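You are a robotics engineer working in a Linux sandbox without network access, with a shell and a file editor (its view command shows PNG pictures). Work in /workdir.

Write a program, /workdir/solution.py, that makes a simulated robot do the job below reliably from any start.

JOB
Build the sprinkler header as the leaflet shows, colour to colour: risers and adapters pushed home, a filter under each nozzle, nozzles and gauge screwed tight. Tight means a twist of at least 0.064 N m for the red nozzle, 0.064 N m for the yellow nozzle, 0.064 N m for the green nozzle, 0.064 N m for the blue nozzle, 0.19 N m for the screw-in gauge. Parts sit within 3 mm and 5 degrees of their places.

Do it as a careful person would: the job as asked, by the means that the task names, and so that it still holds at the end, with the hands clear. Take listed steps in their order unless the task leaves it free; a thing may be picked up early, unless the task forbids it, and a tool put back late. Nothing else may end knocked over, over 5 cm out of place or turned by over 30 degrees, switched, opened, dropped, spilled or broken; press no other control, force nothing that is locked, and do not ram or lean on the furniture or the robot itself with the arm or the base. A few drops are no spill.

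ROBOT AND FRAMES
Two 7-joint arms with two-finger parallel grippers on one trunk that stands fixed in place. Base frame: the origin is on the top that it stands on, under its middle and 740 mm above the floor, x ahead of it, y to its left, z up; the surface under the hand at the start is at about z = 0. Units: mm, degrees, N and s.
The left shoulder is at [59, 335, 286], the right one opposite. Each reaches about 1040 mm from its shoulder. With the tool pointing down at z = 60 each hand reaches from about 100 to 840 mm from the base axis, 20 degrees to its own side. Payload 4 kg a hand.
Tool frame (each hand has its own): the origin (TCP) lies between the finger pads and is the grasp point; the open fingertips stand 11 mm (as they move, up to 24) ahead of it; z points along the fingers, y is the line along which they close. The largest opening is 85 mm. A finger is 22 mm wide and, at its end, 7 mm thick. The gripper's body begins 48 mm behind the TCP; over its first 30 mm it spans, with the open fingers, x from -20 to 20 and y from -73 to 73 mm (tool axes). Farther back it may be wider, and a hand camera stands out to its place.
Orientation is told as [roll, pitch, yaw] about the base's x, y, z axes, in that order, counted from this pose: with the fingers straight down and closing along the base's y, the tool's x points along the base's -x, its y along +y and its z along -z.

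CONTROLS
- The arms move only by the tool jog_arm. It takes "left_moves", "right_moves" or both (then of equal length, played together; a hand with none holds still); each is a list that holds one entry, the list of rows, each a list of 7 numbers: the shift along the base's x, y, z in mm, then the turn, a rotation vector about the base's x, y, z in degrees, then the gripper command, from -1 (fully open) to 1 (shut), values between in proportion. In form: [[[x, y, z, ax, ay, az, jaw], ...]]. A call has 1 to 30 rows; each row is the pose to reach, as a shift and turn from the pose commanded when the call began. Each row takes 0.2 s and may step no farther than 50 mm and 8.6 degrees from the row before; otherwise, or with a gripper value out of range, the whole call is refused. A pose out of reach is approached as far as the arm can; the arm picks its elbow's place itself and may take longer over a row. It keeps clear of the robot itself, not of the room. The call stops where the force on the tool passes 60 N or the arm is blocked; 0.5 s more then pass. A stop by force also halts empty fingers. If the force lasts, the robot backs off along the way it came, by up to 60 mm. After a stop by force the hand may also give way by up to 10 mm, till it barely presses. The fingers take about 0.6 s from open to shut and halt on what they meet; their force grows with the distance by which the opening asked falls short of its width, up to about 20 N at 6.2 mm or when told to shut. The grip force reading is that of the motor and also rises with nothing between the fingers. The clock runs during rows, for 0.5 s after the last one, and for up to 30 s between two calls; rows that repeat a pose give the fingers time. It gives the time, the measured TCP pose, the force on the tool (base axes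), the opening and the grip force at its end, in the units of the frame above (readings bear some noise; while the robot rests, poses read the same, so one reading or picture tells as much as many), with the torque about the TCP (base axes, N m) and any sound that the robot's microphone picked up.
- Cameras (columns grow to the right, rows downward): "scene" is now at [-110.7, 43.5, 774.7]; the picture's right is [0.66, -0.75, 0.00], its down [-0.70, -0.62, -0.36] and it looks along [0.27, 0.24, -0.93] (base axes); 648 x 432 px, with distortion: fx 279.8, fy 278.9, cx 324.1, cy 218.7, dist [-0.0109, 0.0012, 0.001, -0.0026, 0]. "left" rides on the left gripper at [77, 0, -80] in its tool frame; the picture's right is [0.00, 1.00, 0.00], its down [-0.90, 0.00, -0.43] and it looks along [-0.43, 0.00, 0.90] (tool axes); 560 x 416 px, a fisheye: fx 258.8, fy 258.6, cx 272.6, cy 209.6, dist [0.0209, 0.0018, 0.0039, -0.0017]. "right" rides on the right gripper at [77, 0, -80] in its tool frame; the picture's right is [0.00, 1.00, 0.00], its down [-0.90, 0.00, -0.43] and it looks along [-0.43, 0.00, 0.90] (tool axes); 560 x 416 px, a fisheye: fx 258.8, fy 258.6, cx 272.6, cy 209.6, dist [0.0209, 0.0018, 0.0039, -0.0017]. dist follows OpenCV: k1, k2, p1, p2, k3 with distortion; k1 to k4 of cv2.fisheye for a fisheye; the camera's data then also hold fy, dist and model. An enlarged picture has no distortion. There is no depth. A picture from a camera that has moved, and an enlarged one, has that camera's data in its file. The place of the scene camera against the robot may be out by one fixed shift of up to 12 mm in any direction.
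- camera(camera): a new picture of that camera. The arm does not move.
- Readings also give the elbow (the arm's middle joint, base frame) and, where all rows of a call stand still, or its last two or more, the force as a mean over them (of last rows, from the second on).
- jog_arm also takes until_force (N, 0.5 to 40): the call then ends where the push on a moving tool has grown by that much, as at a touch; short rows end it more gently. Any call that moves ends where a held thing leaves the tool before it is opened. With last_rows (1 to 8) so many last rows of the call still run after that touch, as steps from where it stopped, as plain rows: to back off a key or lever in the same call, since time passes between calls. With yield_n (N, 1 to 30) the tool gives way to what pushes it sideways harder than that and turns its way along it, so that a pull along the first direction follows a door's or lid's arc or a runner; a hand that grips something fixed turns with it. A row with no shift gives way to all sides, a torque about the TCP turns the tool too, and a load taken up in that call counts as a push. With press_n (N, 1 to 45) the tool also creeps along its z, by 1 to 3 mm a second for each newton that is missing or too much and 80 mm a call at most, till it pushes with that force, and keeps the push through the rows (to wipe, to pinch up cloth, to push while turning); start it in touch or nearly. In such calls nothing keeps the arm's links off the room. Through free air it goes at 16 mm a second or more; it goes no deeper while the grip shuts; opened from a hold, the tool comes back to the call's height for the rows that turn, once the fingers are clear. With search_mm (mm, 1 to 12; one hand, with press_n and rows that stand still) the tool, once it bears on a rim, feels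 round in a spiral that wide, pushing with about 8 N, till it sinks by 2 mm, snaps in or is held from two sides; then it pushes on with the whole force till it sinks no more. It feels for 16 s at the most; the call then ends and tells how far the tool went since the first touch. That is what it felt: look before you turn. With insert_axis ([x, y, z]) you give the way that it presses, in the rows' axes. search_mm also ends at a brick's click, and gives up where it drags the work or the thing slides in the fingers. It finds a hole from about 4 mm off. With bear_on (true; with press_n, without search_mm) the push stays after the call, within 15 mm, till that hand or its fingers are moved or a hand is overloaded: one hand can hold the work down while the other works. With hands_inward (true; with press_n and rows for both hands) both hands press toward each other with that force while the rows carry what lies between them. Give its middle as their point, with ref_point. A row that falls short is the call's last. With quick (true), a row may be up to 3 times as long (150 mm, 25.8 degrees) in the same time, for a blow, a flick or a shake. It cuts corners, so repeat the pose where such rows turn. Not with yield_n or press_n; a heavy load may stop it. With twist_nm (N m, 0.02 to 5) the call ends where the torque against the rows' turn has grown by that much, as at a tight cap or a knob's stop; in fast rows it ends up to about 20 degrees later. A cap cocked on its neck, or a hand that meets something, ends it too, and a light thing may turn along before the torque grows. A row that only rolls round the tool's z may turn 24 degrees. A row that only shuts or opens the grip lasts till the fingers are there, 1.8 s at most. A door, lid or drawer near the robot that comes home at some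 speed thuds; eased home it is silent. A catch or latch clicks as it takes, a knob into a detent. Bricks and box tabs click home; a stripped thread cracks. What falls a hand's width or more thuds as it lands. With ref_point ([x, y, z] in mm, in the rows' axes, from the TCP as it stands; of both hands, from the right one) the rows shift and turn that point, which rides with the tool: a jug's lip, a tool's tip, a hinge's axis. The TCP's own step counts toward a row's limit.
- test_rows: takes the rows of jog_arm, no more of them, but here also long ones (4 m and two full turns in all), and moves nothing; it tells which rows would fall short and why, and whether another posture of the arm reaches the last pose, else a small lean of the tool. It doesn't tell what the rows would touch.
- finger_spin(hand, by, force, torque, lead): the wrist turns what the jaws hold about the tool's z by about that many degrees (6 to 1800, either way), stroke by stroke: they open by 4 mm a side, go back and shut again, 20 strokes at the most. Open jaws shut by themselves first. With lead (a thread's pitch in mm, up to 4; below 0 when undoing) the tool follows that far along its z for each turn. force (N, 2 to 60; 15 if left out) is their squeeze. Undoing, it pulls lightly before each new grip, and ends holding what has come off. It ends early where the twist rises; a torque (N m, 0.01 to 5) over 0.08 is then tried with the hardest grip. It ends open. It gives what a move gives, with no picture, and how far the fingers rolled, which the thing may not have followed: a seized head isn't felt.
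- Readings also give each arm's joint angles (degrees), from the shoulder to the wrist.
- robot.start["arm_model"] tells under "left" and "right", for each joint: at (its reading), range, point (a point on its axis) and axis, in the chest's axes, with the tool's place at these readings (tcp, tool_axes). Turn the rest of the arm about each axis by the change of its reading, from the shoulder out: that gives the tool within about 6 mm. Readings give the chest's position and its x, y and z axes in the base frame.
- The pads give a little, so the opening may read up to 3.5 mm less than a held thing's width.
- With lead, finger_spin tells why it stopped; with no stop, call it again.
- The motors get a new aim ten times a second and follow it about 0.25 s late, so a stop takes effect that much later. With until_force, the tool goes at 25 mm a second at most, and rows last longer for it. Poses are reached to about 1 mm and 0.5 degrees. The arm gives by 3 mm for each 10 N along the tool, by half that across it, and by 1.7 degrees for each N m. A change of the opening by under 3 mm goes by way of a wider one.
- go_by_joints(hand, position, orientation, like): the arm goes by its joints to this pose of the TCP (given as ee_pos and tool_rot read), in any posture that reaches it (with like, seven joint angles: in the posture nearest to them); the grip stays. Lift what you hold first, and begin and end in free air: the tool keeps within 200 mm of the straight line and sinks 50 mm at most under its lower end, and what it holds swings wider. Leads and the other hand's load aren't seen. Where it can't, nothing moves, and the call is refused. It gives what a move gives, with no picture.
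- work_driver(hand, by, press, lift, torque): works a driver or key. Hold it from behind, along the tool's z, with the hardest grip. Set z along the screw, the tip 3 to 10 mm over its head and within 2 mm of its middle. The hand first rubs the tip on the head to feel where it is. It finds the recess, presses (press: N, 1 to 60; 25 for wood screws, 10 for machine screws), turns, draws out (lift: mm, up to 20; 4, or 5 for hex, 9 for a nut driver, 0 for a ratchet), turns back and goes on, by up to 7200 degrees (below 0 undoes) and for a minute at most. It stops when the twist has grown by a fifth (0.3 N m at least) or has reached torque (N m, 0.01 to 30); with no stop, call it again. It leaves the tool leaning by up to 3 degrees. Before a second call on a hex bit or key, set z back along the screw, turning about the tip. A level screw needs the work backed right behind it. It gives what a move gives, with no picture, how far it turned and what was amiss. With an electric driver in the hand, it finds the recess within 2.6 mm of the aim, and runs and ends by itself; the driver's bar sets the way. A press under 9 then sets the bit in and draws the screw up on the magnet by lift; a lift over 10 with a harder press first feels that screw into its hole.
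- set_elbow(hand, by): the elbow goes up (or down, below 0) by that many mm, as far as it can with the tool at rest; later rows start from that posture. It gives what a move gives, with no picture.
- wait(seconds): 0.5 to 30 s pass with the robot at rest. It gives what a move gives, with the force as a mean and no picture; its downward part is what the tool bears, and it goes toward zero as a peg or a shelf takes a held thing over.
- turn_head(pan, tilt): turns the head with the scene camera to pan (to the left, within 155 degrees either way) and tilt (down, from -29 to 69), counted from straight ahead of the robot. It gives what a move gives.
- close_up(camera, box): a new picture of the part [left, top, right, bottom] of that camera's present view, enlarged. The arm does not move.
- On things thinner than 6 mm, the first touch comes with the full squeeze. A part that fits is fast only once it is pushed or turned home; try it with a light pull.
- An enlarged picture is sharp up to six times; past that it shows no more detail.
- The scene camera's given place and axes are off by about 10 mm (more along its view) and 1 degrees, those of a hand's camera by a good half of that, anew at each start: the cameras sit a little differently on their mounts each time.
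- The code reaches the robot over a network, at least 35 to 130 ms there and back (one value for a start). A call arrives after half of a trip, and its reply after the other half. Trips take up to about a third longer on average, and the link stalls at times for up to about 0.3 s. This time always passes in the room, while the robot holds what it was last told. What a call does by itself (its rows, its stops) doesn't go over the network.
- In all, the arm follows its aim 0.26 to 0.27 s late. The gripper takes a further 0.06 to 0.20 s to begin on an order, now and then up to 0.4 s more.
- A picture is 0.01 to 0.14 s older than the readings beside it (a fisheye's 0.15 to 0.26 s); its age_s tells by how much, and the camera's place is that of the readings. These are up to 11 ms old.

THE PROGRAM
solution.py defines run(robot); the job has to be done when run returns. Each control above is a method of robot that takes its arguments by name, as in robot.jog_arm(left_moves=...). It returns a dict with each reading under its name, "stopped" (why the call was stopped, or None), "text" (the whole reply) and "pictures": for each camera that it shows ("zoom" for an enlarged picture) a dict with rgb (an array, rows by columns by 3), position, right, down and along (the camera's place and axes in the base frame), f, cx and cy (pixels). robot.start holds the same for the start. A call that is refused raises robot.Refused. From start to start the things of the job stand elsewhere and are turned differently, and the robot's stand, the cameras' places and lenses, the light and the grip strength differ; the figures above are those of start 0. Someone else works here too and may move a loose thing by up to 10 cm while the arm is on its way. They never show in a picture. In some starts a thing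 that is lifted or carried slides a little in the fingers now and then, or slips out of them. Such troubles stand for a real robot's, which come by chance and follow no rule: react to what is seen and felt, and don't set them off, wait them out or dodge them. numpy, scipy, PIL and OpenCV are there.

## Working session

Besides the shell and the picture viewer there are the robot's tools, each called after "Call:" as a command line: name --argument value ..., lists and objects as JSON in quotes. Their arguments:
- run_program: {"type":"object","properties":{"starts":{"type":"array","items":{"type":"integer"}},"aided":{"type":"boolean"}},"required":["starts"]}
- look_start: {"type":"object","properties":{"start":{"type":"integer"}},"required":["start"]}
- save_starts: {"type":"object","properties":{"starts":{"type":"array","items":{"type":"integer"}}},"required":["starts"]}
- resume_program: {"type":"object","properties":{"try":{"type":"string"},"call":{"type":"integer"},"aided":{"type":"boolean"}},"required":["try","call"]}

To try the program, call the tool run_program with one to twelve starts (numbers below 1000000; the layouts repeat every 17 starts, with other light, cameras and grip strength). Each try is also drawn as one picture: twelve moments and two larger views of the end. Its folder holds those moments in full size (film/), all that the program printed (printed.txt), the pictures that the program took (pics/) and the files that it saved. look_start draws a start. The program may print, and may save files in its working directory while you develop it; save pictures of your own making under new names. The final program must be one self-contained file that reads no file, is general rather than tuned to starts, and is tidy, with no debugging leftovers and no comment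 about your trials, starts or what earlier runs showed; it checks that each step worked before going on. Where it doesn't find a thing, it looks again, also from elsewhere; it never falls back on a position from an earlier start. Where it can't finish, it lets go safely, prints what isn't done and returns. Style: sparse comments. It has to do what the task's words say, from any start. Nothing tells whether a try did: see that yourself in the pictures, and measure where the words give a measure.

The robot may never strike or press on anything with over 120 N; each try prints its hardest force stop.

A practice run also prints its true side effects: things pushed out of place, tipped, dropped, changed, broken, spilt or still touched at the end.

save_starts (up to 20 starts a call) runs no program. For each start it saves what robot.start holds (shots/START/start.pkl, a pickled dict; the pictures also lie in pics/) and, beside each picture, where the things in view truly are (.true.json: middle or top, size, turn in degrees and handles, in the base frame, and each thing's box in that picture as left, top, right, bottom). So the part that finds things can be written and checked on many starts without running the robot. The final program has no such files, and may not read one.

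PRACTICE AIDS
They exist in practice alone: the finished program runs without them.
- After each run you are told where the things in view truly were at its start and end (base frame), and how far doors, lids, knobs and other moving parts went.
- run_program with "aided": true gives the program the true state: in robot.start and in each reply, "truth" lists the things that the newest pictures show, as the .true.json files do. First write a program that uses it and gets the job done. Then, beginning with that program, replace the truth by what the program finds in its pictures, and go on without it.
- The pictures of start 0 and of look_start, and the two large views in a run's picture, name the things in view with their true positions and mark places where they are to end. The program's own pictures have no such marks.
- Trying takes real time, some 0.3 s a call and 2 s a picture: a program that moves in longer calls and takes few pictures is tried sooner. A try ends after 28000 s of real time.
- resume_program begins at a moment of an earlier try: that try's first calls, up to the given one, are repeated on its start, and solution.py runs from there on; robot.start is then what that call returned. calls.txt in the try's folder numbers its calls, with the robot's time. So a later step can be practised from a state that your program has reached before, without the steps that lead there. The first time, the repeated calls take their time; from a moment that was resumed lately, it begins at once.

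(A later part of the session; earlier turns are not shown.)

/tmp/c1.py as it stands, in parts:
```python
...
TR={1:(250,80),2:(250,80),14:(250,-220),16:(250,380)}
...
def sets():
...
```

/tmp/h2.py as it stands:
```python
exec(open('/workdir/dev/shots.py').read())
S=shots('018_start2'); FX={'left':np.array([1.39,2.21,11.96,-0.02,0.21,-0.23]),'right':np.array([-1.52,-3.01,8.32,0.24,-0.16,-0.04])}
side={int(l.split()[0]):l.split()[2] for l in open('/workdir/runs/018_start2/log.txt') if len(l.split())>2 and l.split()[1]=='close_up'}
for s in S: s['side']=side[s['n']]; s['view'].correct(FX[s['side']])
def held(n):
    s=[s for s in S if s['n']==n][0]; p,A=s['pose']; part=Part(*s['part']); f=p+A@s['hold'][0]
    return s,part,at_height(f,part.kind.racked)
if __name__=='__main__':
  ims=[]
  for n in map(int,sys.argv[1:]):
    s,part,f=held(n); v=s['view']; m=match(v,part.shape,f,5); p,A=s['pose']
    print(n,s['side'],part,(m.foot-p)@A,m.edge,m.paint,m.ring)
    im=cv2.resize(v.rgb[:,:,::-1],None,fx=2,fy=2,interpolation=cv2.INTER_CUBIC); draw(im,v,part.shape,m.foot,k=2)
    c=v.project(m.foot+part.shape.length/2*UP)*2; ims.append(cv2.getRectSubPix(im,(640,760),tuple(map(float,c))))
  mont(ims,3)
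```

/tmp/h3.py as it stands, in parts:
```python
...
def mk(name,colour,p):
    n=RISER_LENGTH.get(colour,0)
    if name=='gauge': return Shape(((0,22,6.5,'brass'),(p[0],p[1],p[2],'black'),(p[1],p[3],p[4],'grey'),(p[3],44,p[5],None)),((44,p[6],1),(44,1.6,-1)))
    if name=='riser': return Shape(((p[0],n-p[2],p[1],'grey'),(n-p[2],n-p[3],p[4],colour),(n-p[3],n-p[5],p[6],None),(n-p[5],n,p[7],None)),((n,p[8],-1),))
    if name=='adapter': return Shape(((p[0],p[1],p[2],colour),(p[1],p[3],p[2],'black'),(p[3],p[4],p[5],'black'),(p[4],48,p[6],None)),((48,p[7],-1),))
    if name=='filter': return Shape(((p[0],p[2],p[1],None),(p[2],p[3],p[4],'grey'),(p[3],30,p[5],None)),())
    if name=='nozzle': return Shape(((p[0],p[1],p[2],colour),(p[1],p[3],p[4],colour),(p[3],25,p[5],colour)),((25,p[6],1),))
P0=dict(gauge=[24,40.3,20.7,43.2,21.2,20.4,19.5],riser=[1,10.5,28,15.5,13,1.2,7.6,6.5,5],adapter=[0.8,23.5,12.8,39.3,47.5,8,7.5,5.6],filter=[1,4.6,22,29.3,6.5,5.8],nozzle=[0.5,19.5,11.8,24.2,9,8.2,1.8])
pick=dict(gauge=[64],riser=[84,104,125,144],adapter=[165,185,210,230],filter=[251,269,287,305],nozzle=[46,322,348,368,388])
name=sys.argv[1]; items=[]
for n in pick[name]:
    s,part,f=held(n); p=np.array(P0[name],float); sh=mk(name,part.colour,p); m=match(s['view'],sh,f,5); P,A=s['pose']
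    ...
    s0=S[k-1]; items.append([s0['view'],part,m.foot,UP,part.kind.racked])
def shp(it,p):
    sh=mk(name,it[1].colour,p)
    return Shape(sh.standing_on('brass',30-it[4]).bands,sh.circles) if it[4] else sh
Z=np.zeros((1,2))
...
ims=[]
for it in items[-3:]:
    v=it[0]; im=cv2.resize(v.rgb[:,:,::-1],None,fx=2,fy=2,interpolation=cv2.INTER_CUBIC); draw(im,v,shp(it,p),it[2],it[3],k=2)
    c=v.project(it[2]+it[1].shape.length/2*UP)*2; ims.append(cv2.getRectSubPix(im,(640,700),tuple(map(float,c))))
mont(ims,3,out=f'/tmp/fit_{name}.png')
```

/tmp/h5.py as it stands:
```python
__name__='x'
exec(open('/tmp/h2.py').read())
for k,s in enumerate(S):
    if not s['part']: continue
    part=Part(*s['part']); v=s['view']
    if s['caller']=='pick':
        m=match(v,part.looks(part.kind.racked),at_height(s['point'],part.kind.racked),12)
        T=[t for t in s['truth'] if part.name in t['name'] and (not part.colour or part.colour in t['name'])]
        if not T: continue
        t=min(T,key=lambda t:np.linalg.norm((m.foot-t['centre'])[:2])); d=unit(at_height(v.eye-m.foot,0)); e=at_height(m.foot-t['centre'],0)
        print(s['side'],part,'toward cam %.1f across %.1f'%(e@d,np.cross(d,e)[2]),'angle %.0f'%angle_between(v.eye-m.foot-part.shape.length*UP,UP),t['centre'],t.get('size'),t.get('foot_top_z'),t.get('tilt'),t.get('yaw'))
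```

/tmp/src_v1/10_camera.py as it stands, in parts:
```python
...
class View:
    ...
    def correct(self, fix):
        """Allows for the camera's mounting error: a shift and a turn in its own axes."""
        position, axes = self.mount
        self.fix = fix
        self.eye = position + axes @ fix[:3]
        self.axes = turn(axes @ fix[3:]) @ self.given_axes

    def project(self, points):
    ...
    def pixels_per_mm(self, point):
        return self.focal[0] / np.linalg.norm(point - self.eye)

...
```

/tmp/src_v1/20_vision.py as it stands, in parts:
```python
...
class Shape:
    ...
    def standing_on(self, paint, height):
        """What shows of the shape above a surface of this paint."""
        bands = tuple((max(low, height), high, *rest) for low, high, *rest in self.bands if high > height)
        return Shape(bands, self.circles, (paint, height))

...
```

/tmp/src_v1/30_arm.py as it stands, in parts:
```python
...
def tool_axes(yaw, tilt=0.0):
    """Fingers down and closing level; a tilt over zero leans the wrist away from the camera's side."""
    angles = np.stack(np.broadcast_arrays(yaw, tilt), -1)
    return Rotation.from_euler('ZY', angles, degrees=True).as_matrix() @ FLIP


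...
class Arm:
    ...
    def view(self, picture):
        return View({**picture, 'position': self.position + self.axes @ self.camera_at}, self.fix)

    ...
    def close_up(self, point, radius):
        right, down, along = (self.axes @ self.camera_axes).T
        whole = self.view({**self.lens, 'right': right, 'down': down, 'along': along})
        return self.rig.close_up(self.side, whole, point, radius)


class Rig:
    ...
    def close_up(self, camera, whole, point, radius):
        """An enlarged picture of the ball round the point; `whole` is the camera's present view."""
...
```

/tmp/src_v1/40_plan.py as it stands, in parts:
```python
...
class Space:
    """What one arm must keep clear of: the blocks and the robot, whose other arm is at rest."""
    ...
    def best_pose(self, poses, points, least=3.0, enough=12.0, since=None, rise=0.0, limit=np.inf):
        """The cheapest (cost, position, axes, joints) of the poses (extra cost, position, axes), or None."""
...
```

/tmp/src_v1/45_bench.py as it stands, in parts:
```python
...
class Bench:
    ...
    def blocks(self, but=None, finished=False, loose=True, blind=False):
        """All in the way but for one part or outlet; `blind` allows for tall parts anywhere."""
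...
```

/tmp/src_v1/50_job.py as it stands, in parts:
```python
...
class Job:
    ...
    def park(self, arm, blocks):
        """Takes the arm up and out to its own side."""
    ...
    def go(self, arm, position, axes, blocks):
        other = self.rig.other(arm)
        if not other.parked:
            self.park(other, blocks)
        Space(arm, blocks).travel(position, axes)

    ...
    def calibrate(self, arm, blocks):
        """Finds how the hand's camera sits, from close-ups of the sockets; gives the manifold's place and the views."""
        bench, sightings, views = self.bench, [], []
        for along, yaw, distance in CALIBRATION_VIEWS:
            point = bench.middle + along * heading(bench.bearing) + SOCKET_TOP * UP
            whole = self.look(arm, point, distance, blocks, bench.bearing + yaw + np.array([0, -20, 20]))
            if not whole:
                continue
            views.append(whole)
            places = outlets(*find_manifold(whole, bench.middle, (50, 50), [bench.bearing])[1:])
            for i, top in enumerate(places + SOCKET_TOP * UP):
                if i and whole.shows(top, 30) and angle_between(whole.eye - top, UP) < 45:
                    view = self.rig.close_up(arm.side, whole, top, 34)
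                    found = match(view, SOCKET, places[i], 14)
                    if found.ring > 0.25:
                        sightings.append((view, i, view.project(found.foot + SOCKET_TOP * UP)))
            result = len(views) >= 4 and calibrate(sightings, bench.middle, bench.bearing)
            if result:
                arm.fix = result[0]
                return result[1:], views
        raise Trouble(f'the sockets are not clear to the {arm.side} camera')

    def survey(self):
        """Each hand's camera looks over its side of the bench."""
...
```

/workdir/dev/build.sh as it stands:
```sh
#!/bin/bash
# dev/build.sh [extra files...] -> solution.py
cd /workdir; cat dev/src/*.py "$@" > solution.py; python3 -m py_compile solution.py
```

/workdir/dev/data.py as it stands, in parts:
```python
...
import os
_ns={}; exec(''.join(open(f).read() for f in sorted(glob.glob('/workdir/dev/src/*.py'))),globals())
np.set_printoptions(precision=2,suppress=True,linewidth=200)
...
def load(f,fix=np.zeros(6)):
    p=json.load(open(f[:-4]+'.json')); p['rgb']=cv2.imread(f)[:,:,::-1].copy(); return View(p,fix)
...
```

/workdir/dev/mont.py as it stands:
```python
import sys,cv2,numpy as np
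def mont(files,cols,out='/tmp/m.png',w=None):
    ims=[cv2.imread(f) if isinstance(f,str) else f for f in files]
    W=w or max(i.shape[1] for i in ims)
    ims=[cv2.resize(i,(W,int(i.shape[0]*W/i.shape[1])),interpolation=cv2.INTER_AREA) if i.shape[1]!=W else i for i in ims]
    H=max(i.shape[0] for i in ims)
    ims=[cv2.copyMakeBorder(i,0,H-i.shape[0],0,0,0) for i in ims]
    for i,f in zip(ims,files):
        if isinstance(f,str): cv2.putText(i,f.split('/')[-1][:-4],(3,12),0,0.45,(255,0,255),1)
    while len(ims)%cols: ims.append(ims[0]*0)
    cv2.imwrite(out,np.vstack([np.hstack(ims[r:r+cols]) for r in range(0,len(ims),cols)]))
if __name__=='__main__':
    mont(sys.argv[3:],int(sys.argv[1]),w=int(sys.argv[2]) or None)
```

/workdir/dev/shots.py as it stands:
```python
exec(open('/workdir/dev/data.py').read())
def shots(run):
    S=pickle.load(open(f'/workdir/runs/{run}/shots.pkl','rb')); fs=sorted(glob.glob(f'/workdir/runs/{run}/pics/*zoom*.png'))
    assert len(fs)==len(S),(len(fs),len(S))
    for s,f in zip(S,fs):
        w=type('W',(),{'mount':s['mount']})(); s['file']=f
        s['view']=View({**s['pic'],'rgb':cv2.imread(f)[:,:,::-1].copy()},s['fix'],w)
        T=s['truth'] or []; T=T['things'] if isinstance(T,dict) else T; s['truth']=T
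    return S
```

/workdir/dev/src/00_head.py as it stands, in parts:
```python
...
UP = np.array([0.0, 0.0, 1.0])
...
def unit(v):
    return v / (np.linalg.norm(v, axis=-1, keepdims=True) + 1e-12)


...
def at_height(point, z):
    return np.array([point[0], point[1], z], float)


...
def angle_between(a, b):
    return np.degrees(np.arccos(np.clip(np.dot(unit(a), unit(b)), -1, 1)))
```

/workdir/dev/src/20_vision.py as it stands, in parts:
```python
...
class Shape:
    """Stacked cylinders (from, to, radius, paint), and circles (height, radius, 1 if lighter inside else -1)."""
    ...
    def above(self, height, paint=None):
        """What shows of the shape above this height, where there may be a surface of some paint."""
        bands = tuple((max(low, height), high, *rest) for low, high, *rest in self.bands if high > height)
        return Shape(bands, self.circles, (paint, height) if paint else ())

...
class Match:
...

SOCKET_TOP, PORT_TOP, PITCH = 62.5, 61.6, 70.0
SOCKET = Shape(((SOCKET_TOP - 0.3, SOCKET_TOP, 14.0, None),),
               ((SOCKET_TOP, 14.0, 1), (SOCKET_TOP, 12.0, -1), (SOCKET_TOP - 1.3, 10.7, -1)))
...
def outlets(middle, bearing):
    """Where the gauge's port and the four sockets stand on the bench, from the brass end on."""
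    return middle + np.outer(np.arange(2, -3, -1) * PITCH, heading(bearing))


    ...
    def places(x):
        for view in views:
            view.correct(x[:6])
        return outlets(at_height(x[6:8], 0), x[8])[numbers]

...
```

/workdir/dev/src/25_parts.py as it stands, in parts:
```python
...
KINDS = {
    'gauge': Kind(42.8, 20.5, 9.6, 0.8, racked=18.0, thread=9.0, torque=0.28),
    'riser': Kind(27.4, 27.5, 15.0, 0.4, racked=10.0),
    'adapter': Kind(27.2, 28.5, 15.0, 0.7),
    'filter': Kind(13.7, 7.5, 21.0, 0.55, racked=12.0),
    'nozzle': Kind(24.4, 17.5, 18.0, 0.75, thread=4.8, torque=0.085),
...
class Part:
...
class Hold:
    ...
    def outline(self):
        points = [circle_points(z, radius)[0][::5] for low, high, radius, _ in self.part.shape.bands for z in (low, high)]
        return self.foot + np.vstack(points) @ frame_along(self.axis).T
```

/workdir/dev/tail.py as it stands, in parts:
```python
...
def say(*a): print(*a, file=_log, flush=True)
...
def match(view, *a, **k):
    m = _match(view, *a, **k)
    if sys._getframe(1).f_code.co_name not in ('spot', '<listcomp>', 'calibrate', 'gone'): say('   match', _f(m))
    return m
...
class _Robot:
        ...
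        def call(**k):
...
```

```bash
cd /workdir && python3 - <<'E'
def sub(p,a,b):
    p='/workdir/dev/src/'+p; s=open(p).read(); assert s.count(a)==1,(p,a,s.count(a)); open(p,'w').write(s.replace(a,b))
sub('50_job.py','''bench, sightings, views = self.bench, [], []''','''bench, close_ups, views = self.bench, [], []''')
sub('50_job.py','''                    view = self.rig.close_up(arm.side, whole, top, 34)
                    found = match(view, SOCKET, places[i], 14)
                    if found.ring > 0.25:
                        sightings.append((view, i, view.project(found.foot + SOCKET_TOP * UP)))
            result = len(views) >= 4 and calibrate(sightings, bench.middle, bench.bearing)''','''                    close_ups.append((self.rig.close_up(arm.side, whole, top, 34), i, places[i]))
            result = len(views) >= 5 and calibrate(close_ups, bench.middle, bench.bearing)''')
E
cat > /tmp/t3.py <<'E'
def build(self):
    self.survey(); b=self.bench; arm=self.rig.arms[0]; say('fix',arm.fix.tolist(),b.middle.tolist(),b.bearing)
    O=outlets(b.middle,b.bearing); marks=[('port',O[0]+PORT_TOP*UP),('socket',O[2]+SOCKET_TOP*UP)]
    for nm in KINDS:
        c=[p for p in b.loose if p.name==nm and not p.lost]
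        p=min(c,key=lambda p:np.linalg.norm(p.foot[:2]-[380,100])); marks.append(((p.name,p.colour),p.foot+p.shape.length*UP))
    sight=arm.camera_axes@unit(np.array([0,-0.1,1]))
    for tag,pt in marks:
        _J['part']=None
        for yaw,tilt in ((0,-20),(0,20),(90,-20),(90,15),(90,50),(180,-20),(180,15),(180,55),(270,-20),(270,15),(270,50)):
            poses=[]
            for dy in (0,20,-20):
                A=tool_axes(yaw+dy,tilt); poses.append((abs(dy),pt-200*A@sight-A@arm.camera_at,A))
            pose=Space(arm,b.blocks()).best_pose(poses,arm.outline(),least=20,enough=20)
            if not pose: continue
            try: self.go(arm,*pose[1:3],b.blocks())
            except Trouble as e: continue
            self.rig.call('wait',seconds=0.5); arm.close_up(pt,30); _shots[-1]['tag']=tag
    self.park(arm,b.blocks())
Job.build=build
E
dev/build.sh dev/tail.py /tmp/t3.py
```

```text
(no output)
```

Call:
run_program --starts '[2,1]' --aided true

```text
start 2: the program ran to its end; ended at 503 s after 234 calls; force stops 0; side effects: none; picture: runs/020_start2/film.png
truly, at the start (base frame, mm): filter screen middle [189.0, -240.0, 27.0], turned -57.0 degrees; filter screen middle [214.0, -278.0, 27.0], turned -57.0 degrees; filter screen middle [227.0, -215.0, 27.0], turned -57.0 degrees; filter screen middle [252.0, -253.0, 27.0], turned -57.0 degrees; red-collared riser middle [211.0, 356.0, 43.0], turned -66.0 degrees; red spray adapter middle [93.0, 205.0, 24.0], turned -94.0 degrees; red nozzle middle [189.0, -60.0, 13.0], turned -90.0 degrees; yellow-collared riser middle [241.0, 435.0, 52.0], turned -66.0 degrees; yellow spray adapter middle [147.0, 116.0, 24.0], turned -120.0 degrees; yellow nozzle middle [291.0, 137.0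, 13.0], turned -114.0 degrees; green-collared riser middle [186.0, 411.0, 61.0], turned -66.0 degrees; green spray adapter middle [294.0, 235.0, 24.0], turned -93.0 degrees; green nozzle middle [93.0, -72.0, 13.0], turned -65.0 degrees; blue-collared riser middle [266.0, 380.0, 70.0], turned -66.0 degrees; blue spray adapter middle [205.0, 102.0, 24.0], turned -81.0 degrees; blue nozzle middle [134.0, 41.0, 13.0], turned -104.0 degrees
truly, at the end (base frame, mm): filter screen middle [189.0, -240.0, 27.0], turned -57.0 degrees; filter screen middle [214.0, -278.0, 27.0], turned -57.0 degrees; filter screen middle [227.0, -215.0, 27.0], turned -57.0 degrees; filter screen middle [252.0, -253.0, 27.0], turned -57.0 degrees; red-collared riser middle [211.0, 356.0, 43.0], turned -66.0 degrees; red spray adapter middle [93.0, 205.0, 24.0], turned -94.0 degrees; red nozzle middle [189.0, -60.0, 13.0], turned -90.0 degrees; yellow-collared riser middle [241.0, 435.0, 52.0], turned -66.0 degrees; yellow spray adapter middle [147.0, 116.0, 24.0], turned -120.0 degrees; yellow nozzle middle [291.0, 137.0, 13.0], turned -114.0 degrees; green-collared riser middle [186.0, 411.0, 61.0], turned -66.0 degrees; green spray adapter middle [294.0, 235.0, 24.0], turned -93.0 degrees; green nozzle middle [93.0, -72.0, 13.0], turned -65.0 degrees; blue-collared riser middle [266.0, 380.0, 70.0], turned -66.0 degrees; blue spray adapter middle [205.0, 102.0, 24.0], turned -81.0 degrees; blue nozzle middle [134.0, 41.0, 13.0], turned -104.0 degrees

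start 1: the program ran to its end; ended at 484 s after 236 calls; force stops 0; side effects: none; picture: runs/020_start1/film.png
truly, at the start (base frame, mm): filter screen middle [230.0, -262.0, 27.0], turned -62.0 degrees; filter screen middle [251.0, -303.0, 27.0], turned -62.0 degrees; filter screen middle [270.0, -240.0, 27.0], turned -62.0 degrees; filter screen middle [292.0, -281.0, 27.0], turned -62.0 degrees; red-collared riser middle [295.0, 337.0, 43.0], turned -100.0 degrees; red spray adapter middle [58.0, 154.0, 24.0], turned -69.0 degrees; red nozzle middle [126.0, -57.0, 13.0], turned -52.0 degrees; yellow-collared riser middle [364.0, 386.0, 52.0], turned -100.0 degrees; yellow spray adapter middle [210.0, 2.0, 24.0], turned -71.0 degrees; yellow nozzle middle [195.0, 169.0, 13.0], turned -96.0 degrees; green-collared riser middle [305.0, 396.0, 61.0], turned -100.0 degrees; green spray adapter middle [150.0, 216.0, 24.0], turned -112.0 degrees; green nozzle middle [188.0, -88.0, 13.0], turned -93.0 degrees; blue-collared riser middle [354.0, 327.0, 70.0], turned -100.0 degrees; blue spray adapter middle [91.0, 100.0, 24.0], turned -99.0 degrees; blue nozzle middle [100.0, 25.0, 13.0], turned -66.0 degrees
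truly, at the end (base frame, mm): filter screen middle [230.0, -262.0, 27.0], turned -62.0 degrees; filter screen middle [251.0, -303.0, 27.0], turned -62.0 degrees; filter screen middle [270.0, -240.0, 27.0], turned -62.0 degrees; filter screen middle [292.0, -281.0, 27.0], turned -62.0 degrees; red-collared riser middle [295.0, 337.0, 43.0], turned -100.0 degrees; red spray adapter middle [58.0, 154.0, 24.0], turned -69.0 degrees; red nozzle middle [126.0, -57.0, 13.0], turned -52.0 degrees; yellow-collared riser middle [364.0, 386.0, 52.0], turned -100.0 degrees; yellow spray adapter middle [210.0, 2.0, 24.0], turned -71.0 degrees; yellow nozzle middle [195.0, 169.0, 13.0], turned -96.0 degrees; green-collared riser middle [305.0, 396.0, 61.0], turned -100.0 degrees; green spray adapter middle [150.0, 216.0, 24.0], turned -112.0 degrees; green nozzle middle [188.0, -88.0, 13.0], turned -93.0 degrees; blue-collared riser middle [354.0, 327.0, 70.0], turned -100.0 degrees; blue spray adapter middle [91.0, 100.0, 24.0], turned -99.0 degrees; blue nozzle middle [100.0, 25.0, 13.0], turned -66.0 degrees
```

```bash
cd /workdir && cat > /tmp/b1.py <<'E'
exec(open('/workdir/dev/shots.py').read())
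PORT=Shape(((PORT_TOP-6,PORT_TOP-0.6,10.7,'brass'),(PORT_TOP-0.6,PORT_TOP,10.1,None),(PORT_TOP,PORT_TOP,7.9,None)),((PORT_TOP-1,6.9,-1),))
for run in ('020_start2','020_start1'):
    S=[s for s in shots(run) if 'tag' in s]
    print([l for l in open(f'/workdir/runs/{run}/log.txt') if l.startswith('fix')])
    tags=list(dict.fromkeys(s['tag'] for s in S))
    def shp(t):
        if t=='port': return PORT
        if t=='socket': return SOCKET
        p=Part(*t); sh=p.shape
        if t[0]=='filter': return Shape(((29.3,30,5.9,None),),((29.3,6.5,1),))
        return Shape(((sh.length,sh.length,sh.circles[0][1],None),),sh.circles)
    x=np.r_[S[0]['fix'],np.ravel([[s for s in S if s['tag']==t][0]['point'] for t in tags])]; x0=x.copy()
    for it,reach in enumerate((4,2,1)):
        obs=[]
        for s in S:
            v=s['view']; v.correct(x[:6]); i=tags.index(s['tag']); pt=x[6+3*i:9+3*i]; sh=shp(s['tag'])
            if it==0 and isinstance(s['tag'],tuple):
                cr=Part(*s['tag']).crown; pt=match(v,cr,pt-cr.length*UP,6).foot+cr.length*UP; 
            m=match(v,sh,pt-sh.length*UP,reach if it else 2.5)
            if m.ring>0.3 or s['tag']=='port': obs.append((v,i,v.project(m.foot+sh.length*UP)))
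        def err(x):
            e=[]
            for v,i,px in obs: v.correct(x[:6]); pt=x[6+3*i:9+3*i]; e.append((v.project(pt)-px)/v.pixels_per_mm(pt))
            return np.r_[np.ravel(e),0.2*x[:6]/[3,3,7,.4,.4,.4]]
        r=least_squares(err,x,loss='soft_l1',f_scale=0.3); x=r.x
    cov=np.linalg.inv(r.jac.T@r.jac)*0.3**2
    print('fix',x[:6],'was',x0[:6],'rms',r.fun.std(),len(obs),len(S))
    for i,t in enumerate(tags): print('  ',t,x[6+3*i:9+3*i],'assumed z',x0[8+3*i],'sd %.2f'%np.sqrt(cov[8+3*i,8+3*i]),sum(o[1]==i for o in obs))
E
OMP_NUM_THREADS=1 timeout 550 python3 /tmp/b1.py
```

```text
['fix [1.4890576626155887, 2.3442082914807023, 11.989083161940954, -0.007903826919593614, 0.19697894981967398, -0.09287421643672214] [249.73683740880978, 80.05805523588307, 0.0] 89.89060796735862\n']
fix [ 1.26  0.49 26.43 -0.16  0.18  0.03] was [ 1.49  2.34 11.99 -0.01  0.2  -0.09] rms 0.2205924910859672 47 51
   port [249.28 219.97  64.85] assumed z 61.6 sd 0.49 6
   socket [249.73  79.69  65.17] assumed z 62.5 sd 0.38 4
   ('gauge', None) [ 285.13 -204.02   62.72] assumed z 62.0 sd 0.27 9
   ('riser', 'blue') [265.19 379.82 129.15] assumed z 129.0 sd 0.30 7
   ('adapter', 'green') [293.84 234.51  46.94] assumed z 48.0 sd 0.42 5
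   ('filter', None) [ 226.92 -214.41   42.02] assumed z 42.0 sd 0.25 9
   ('nozzle', 'yellow') [291.15 136.72  25.53] assumed z 25.0 sd 0.31 7
['fix [-1.6580483023585832, 2.8588844193801335, 3.7760327070834854, 0.26350426364352436, 0.04542106519306929, -0.08215620491889107] [249.7260906375397, 80.1849199412338, 0.0] 90.04010530670277\n']Traceback (most recent call last):
  File "/tmp/b1.py", line 27, in <module>
    cov=np.linalg.inv(r.jac.T@r.jac)*0.3**2
        ~~~~~~~~~~~~~^^^^^^^^^^^^^^^
    ainv = _umath_linalg.inv(a, signature=signature)
    raise LinAlgError("Singular matrix")
numpy.linalg.LinAlgError: Singular matrix
```

```bash
cd /workdir && sed -i 's/np.linalg.inv(r.jac/np.linalg.pinv(r.jac/; s/0.2\*x\[:6\]\/\[3,3,7,.4,.4,.4\]/0.2*(x[:6]-x0[:6])\/[2,2,0.5,.3,.3,.3]/' /tmp/b1.py && OMP_NUM_THREADS=1 timeout 550 python3 /tmp/b1.py; cat > /tmp/b2.py <<'E'
exec(open('/workdir/dev/shots.py').read())
S=[s for s in shots('020_start2') if 'tag' in s]
pick=[]
for t in dict.fromkeys(s['tag'] for s in S):
    g=[s for s in S if s['tag']==t]; s=max(g,key=lambda s:angle_between(s['view'].eye-s['point'],UP)); pick.append(s['file']); print(t,angle_between(s['view'].eye-s['point'],UP))
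mont(pick,4,w=480)
E
python3 /tmp/b2.py
```

```text
['fix [1.4890576626155887, 2.3442082914807023, 11.989083161940954, -0.007903826919593614, 0.19697894981967398, -0.09287421643672214] [249.73683740880978, 80.05805523588307, 0.0] 89.89060796735862\n']
fix [ 1.3   2.37 12.05 -0.1   0.2  -0.1 ] was [ 1.49  2.34 11.99 -0.01  0.2  -0.09] rms 0.23018316471521566 51 51
   port [249.21 220.4   64.45] assumed z 61.6 sd 0.48 6
   socket [249.79  80.09  65.  ] assumed z 62.5 sd 0.26 8
   ('gauge', None) [ 284.75 -204.31   62.29] assumed z 62.0 sd 0.25 9
   ('riser', 'blue') [265.34 380.14 129.16] assumed z 129.0 sd 0.27 7
   ('adapter', 'green') [294.35 234.89  46.86] assumed z 48.0 sd 0.36 5
   ('filter', None) [ 226.84 -214.53   42.18] assumed z 42.0 sd 0.25 9
   ('nozzle', 'yellow') [291.12 136.7   25.49] assumed z 25.0 sd 0.30 7
['fix [-1.6580483023585832, 2.8588844193801335, 3.7760327070834854, 0.26350426364352436, 0.04542106519306929, -0.08215620491889107] [249.7260906375397, 80.1849199412338, 0.0] 90.04010530670277\n']
fix [-1.68  2.99  3.87  0.18  0.12 -0.12] was [-1.66  2.86  3.78  0.26  0.05 -0.08] rms 0.29824706575035226 41 49
   port [249.43 220.12  64.86] assumed z 61.6 sd 0.34 6
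   socket [249.87  80.08  64.97] assumed z 62.5 sd 0.28 8
   ('gauge', None) [ 328.35 -234.74   62.33] assumed z 62.0 sd 0.29 7
   ('riser', 'blue') [353.66 326.83 129.14] assumed z 129.0 sd 0.24 9
   ('adapter', 'yellow') [210.33   1.57  46.98] assumed z 48.0 sd 0.28 7
   ('filter', None) [-11039.13 129089.06  -5660.11] assumed z 42.0 sd 0.00 0
   ('nozzle', 'yellow') [195.3  169.    25.43] assumed z 25.0 sd 0.41 4
port 38.87084017158868
socket 38.7626032429289
('gauge', None) 38.768374085926936
('riser', 'blue') 38.862884169281706
('adapter', 'green') 38.84481272510763
('filter', None) 38.902029270576264
('nozzle', 'yellow') 38.785319473455885
```

View /tmp/m.png

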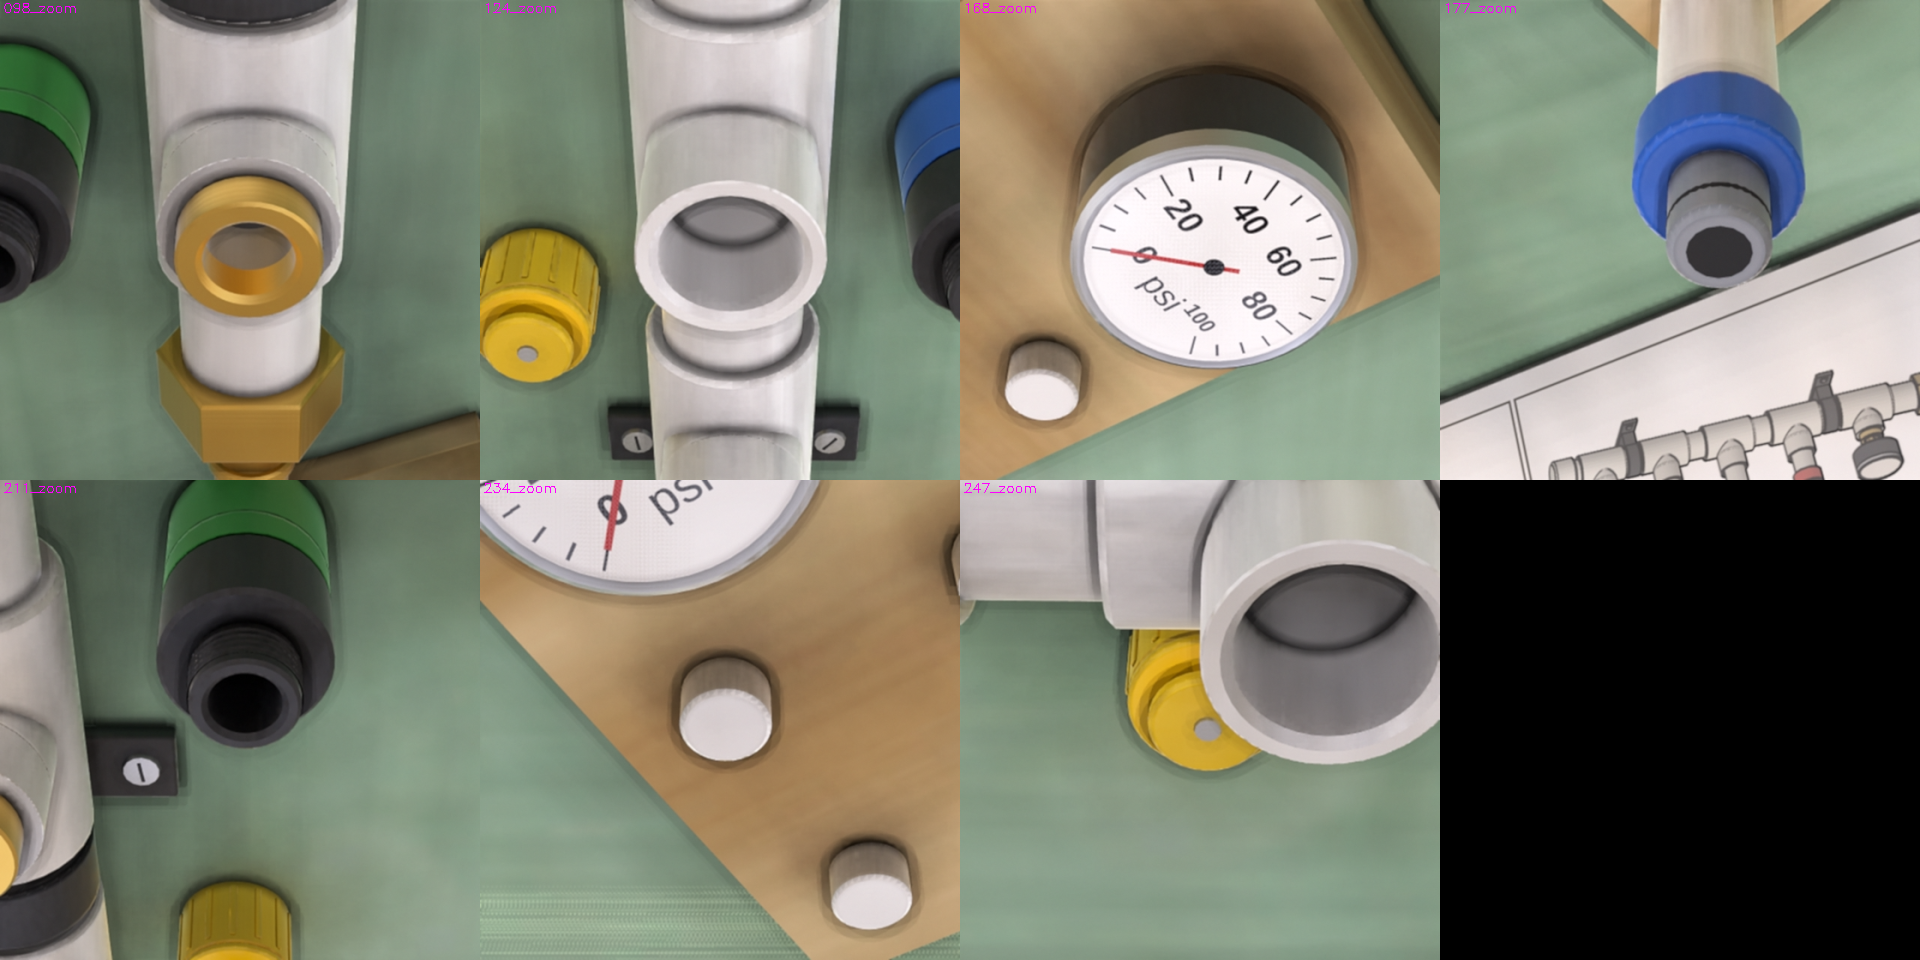

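```bash
cd /workdir
sed -i 's/SOCKET_TOP, PORT_TOP, PITCH = 62.5, 61.6, 70.0/SOCKET_TOP, PORT_TOP, PITCH = 65.0, 65.0, 70.0/' dev/src/20_vision.py
cat > /tmp/h7.py <<'E'
__name__='x'
exec(open('/tmp/c1.py').read())
F={}
for s,a,g in sets():
    if s>2: break
    O=outlets(at_height(TR[s],0),90)
    cu=[(k['view'],np.argmin(np.linalg.norm((O-k['point'])[:,:2],axis=1)),at_height(k['point'],0)) for k in g]
    r=calibrate(cu,at_height(TR[s],0),90); print(s,a,r); F[s,a]=r[0]
pickle.dump(F,open('/tmp/F.pkl','wb'))
E
export OMP_NUM_THREADS=1; python3 /tmp/h7.py
sed -i "s/FX={.*/FX={a:f for (s,a),f in pickle.load(open('\/tmp\/F.pkl','rb')).items() if s==2}/" /tmp/h2.py
python3 - <<'E'
s=open('/tmp/h3.py').read()
s=s.replace("(p[4],48,p[6],None)),((48,p[7],-1),))","(p[4],48,p[6],None)),((47,p[7],-1),))")
s=s.replace("(p[3],25,p[5],colour)),((25,p[6],1),))","(p[3],p[7],p[5],colour),(p[7],25.3,p[6],None)),((25.3,p[6],1),))").replace("nozzle=[0.5,19.5,11.8,24.2,9,8.2,1.8]","nozzle=[0.3,19.8,11.9,23.4,9.1,8.2,1.9,24.3]")
s=s.replace("gauge=[24,40.3,20.7,43.2,21.2,20.4,19.5]","gauge=[25,39.7,21.2,43.3,21.4,20.4,19.5]").replace("(p[3],44,p[5],None)),((44,p[6],1),(44,1.6,-1)))","(p[3],44,p[5],None)),((44,p[6],1),(44.3,1.6,-1)))")
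s=s.replace("adapter=[0.8,23.5,12.8,39.3,47.5,8,7.5,5.6]","adapter=[0.8,22,13,38.5,47.3,8.2,7.5,5.5]")
s=s.replace("    if name=='filter'","""    if name=='port': return Shape(((p[0],p[1],p[2],'brass'),(p[1],65,p[3],None),(65,65,p[4],None)),((p[5],p[6],-1),))
    if name=='socket': return Shape(((64.7,65,p[0],None),),((65,p[0],1),(65,p[1],-1),(p[2],p[3],-1)))
    if name=='filter'""").replace("P0=dict(","P0=dict(port=[59,64.4,10.7,10.1,7.9,64,6.9],socket=[14,12,63.7,10.7],")
s=s.replace("for n in pick[name]:","for n in pick.get(name,[]):")
s=s.replace("def shp(it,p):","""F=pickle.load(open('/tmp/F.pkl','rb'))
for st in (1,2):
  for s in shots(f'020_start{st}'):
    t=s.get('tag')
    if t and (t==name or t[0]==name) and (st,name)!=(1,'filter'):
        s['view'].correct(F[st,'left']); part=Part(*t) if t!=name else Part('filter'); z=part.kind.racked if t!=name else 0
        items.append([s['view'],part,at_height(s['point'],z),UP,z])
def shp(it,p):""").replace("sh.standing_on('brass',30-it[4])","sh.above(30-it[4])").replace("c=v.project(it[2]+it[1].shape.length/2*UP)*2","c=v.project(it[2]+(shp(it,p).length-10)*UP)*2").replace("items[-3:]","items[-9::3]")
open('/tmp/h3.py','w').write(s)
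E
(for k in gauge riser filter port; do timeout 500 python3 /tmp/h3.py $k | tail -1; done) > /tmp/o1 & (for k in adapter nozzle socket; do timeout 500 python3 /tmp/h3.py $k | tail -1; done) > /tmp/o2; wait; cat /tmp/o1 /tmp/o2; python3 dev/mont.py 2 960 /tmp/fit_{riser,filter,adapter,port,gauge,nozzle}.png; python3 /tmp/h5.py | cut -c1-70
```

```text
1 left (array([-0.86,  2.99,  1.2 ,  0.06, -0.16,  0.05]), array([249.97,  80.23,   0.  ]), np.float64(89.7689526236327))
1 right (array([ 4.15, -0.92, -3.22, -0.49,  0.11, -0.48]), array([249.49,  80.29,   0.  ]), np.float64(90.14704856796325))
2 left (array([ 0.99,  2.38,  9.51, -0.18,  0.31, -0.34]), array([249.61,  80.17,   0.  ]), np.float64(90.05960768230945))
2 right (array([-1.48, -1.94,  6.06,  0.24, -0.17, -0.03]), array([249.75,  80.16,   0.  ]), np.float64(90.03491454866949))
gauge [25.14 39.58 21.58 43.98 21.7  19.64 19.6 ] 1.032
riser [ 1.38 10.74 28.12 15.72 13.58  0.7   7.9   6.84  4.9 ] 0.824
filter [ 1.18  4.58 21.44 30.    6.6   6.8 ] 0.581
adapter [-0.76 21.06 13.36 38.64 47.4   8.5   7.64  5.5 ] 0.753
nozzle [-0.7  19.88 12.   22.44  9.02  8.96  1.94 24.08] 0.973
right yellow nozzle toward cam -0.3 across -0.3 angle 30 [291.0, 137.0
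right red riser toward cam -0.8 across 0.1 angle 31 [211.0, 356.0, 43.
left yellow riser toward cam -0.3 across -0.0 angle 35 [241.0, 435.0, 
left green riser toward cam -0.7 across -0.5 angle 47 [186.0, 411.0, 6
left blue riser toward cam 0.1 across 0.7 angle 31 [266.0, 380.0, 70.0
right red adapter toward cam 0.3 across 0.4 angle 34 [93.0, 205.0, 24.
right yellow adapter toward cam 0.4 across -0.2 angle 33 [147.0, 116.0
right green adapter toward cam 0.8 across -0.4 angle 36 [294.0, 235.0,
right green adapter toward cam 0.7 across 0.1 angle 36 [294.0, 235.0, 
right blue adapter toward cam 1.0 across 0.1 angle 48 [205.0, 102.0, 2
left filter toward cam -0.1 across -0.2 angle 32 [227.0, -215.0, 27.0]
left filter toward cam 0.1 across 0.4 angle 31 [252.0, -253.0, 27.0] [
left filter toward cam 0.1 across 0.7 angle 31 [214.0, -278.0, 27.0] [
left filter toward cam -0.2 across -0.2 angle 30 [188.0, -240.0, 27.0]
left red nozzle toward cam -0.5 across -0.3 angle 29 [189.0, -60.0, 13
right yellow nozzle toward cam -7.0 across 0.4 angle 26 [165.0, 177.0,
right yellow nozzle toward cam -0.9 across -0.2 angle 31 [165.0, 177.0
left green nozzle toward cam 0.1 across 0.6 angle 27 [93.0, -72.0, 13.
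right blue nozzle toward cam -0.4 across 0.4 angle 29 [134.0, 41.0, 13Traceback (most recent call last):
  File "/tmp/h3.py", line 38, in <module>
    for it in items: it[2]=match(it[0],shp(it,p),it[2],3 if rnd==0 else 0.7,it[3]).foot
                                              ^
NameError: name 'p' is not defined. Did you mean: 'np'?
Traceback (most recent call last):
  File "/tmp/h3.py", line 38, in <module>
    for it in items: it[2]=match(it[0],shp(it,p),it[2],3 if rnd==0 else 0.7,it[3]).foot
                                              ^
NameError: name 'p' is not defined. Did you mean: 'np'?
[ WARN:0@0.122] global loadsave.cpp:275 findDecoder imread_('/tmp/fit_port.png'): can't open/read file: check file path/integrity
Traceback (most recent call last):
  File "/workdir/dev/mont.py", line 13, in <module>
    mont(sys.argv[3:],int(sys.argv[1]),w=int(sys.argv[2]) or None)
    ~~~~^^^^^^^^^^^^^^^^^^^^^^^^^^^^^^^^^^^^^^^^^^^^^^^^^^^^^^^^^^
  File "/workdir/dev/mont.py", line 5, in mont
    ims=[cv2.resize(i,(W,int(i.shape[0]*W/i.shape[1])),interpolation=cv2.INTER_AREA) if i.shape[1]!=W else i for i in ims]
                                                                                        ^^^^^^^
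AttributeError: 'NoneType' object has no attribute 'shape'
```

View /tmp/m.png

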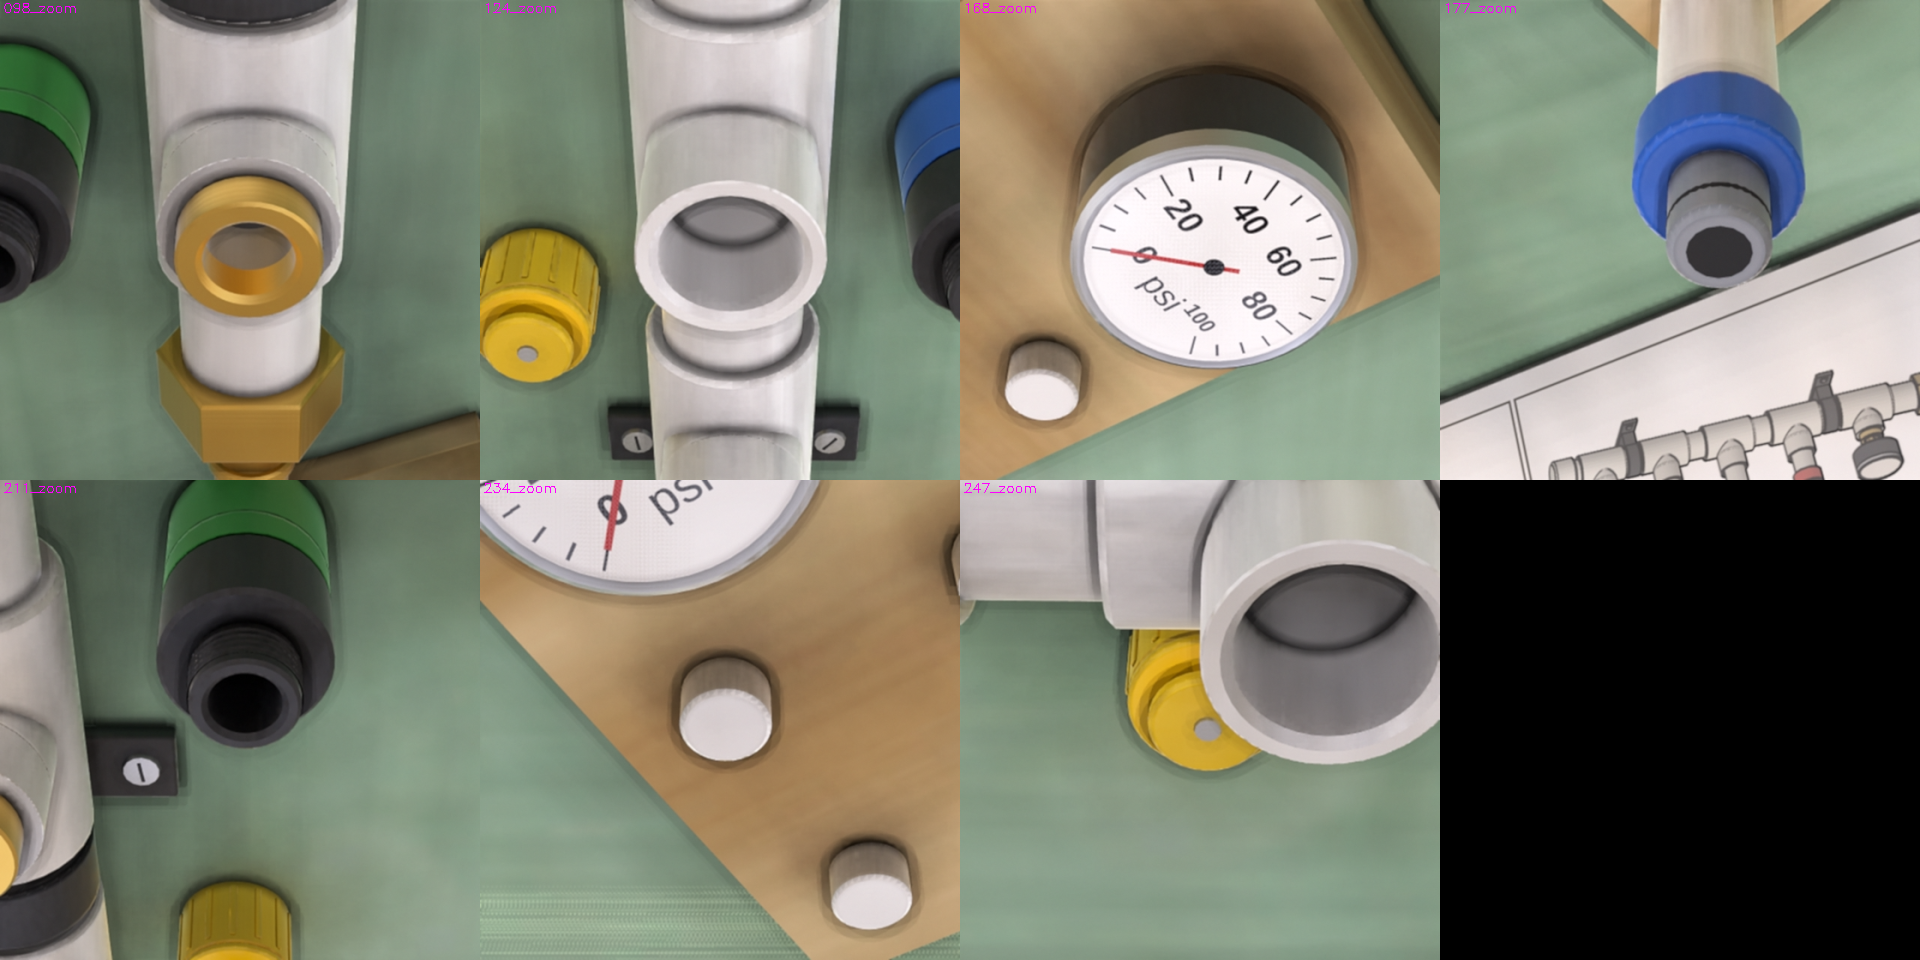

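```bash
cd /workdir && export OMP_NUM_THREADS=1 && sed -i 's/^name=sys.argv\[1\]; items=\[\]/name=sys.argv[1]; items=[]; p=np.array(P0[name],float)/' /tmp/h3.py && (timeout 500 python3 /tmp/h3.py port | tail -1 & timeout 500 python3 /tmp/h3.py socket | tail -1; wait); python3 dev/mont.py 2 960 /tmp/fit_{riser,filter,adapter,port,gauge,nozzle,socket}.png
```

```text
socket [14.14 12.04 63.8  10.66] 1.004
port [58.54 65.   11.4  11.5   5.66 64.04  7.04] 0.795
```

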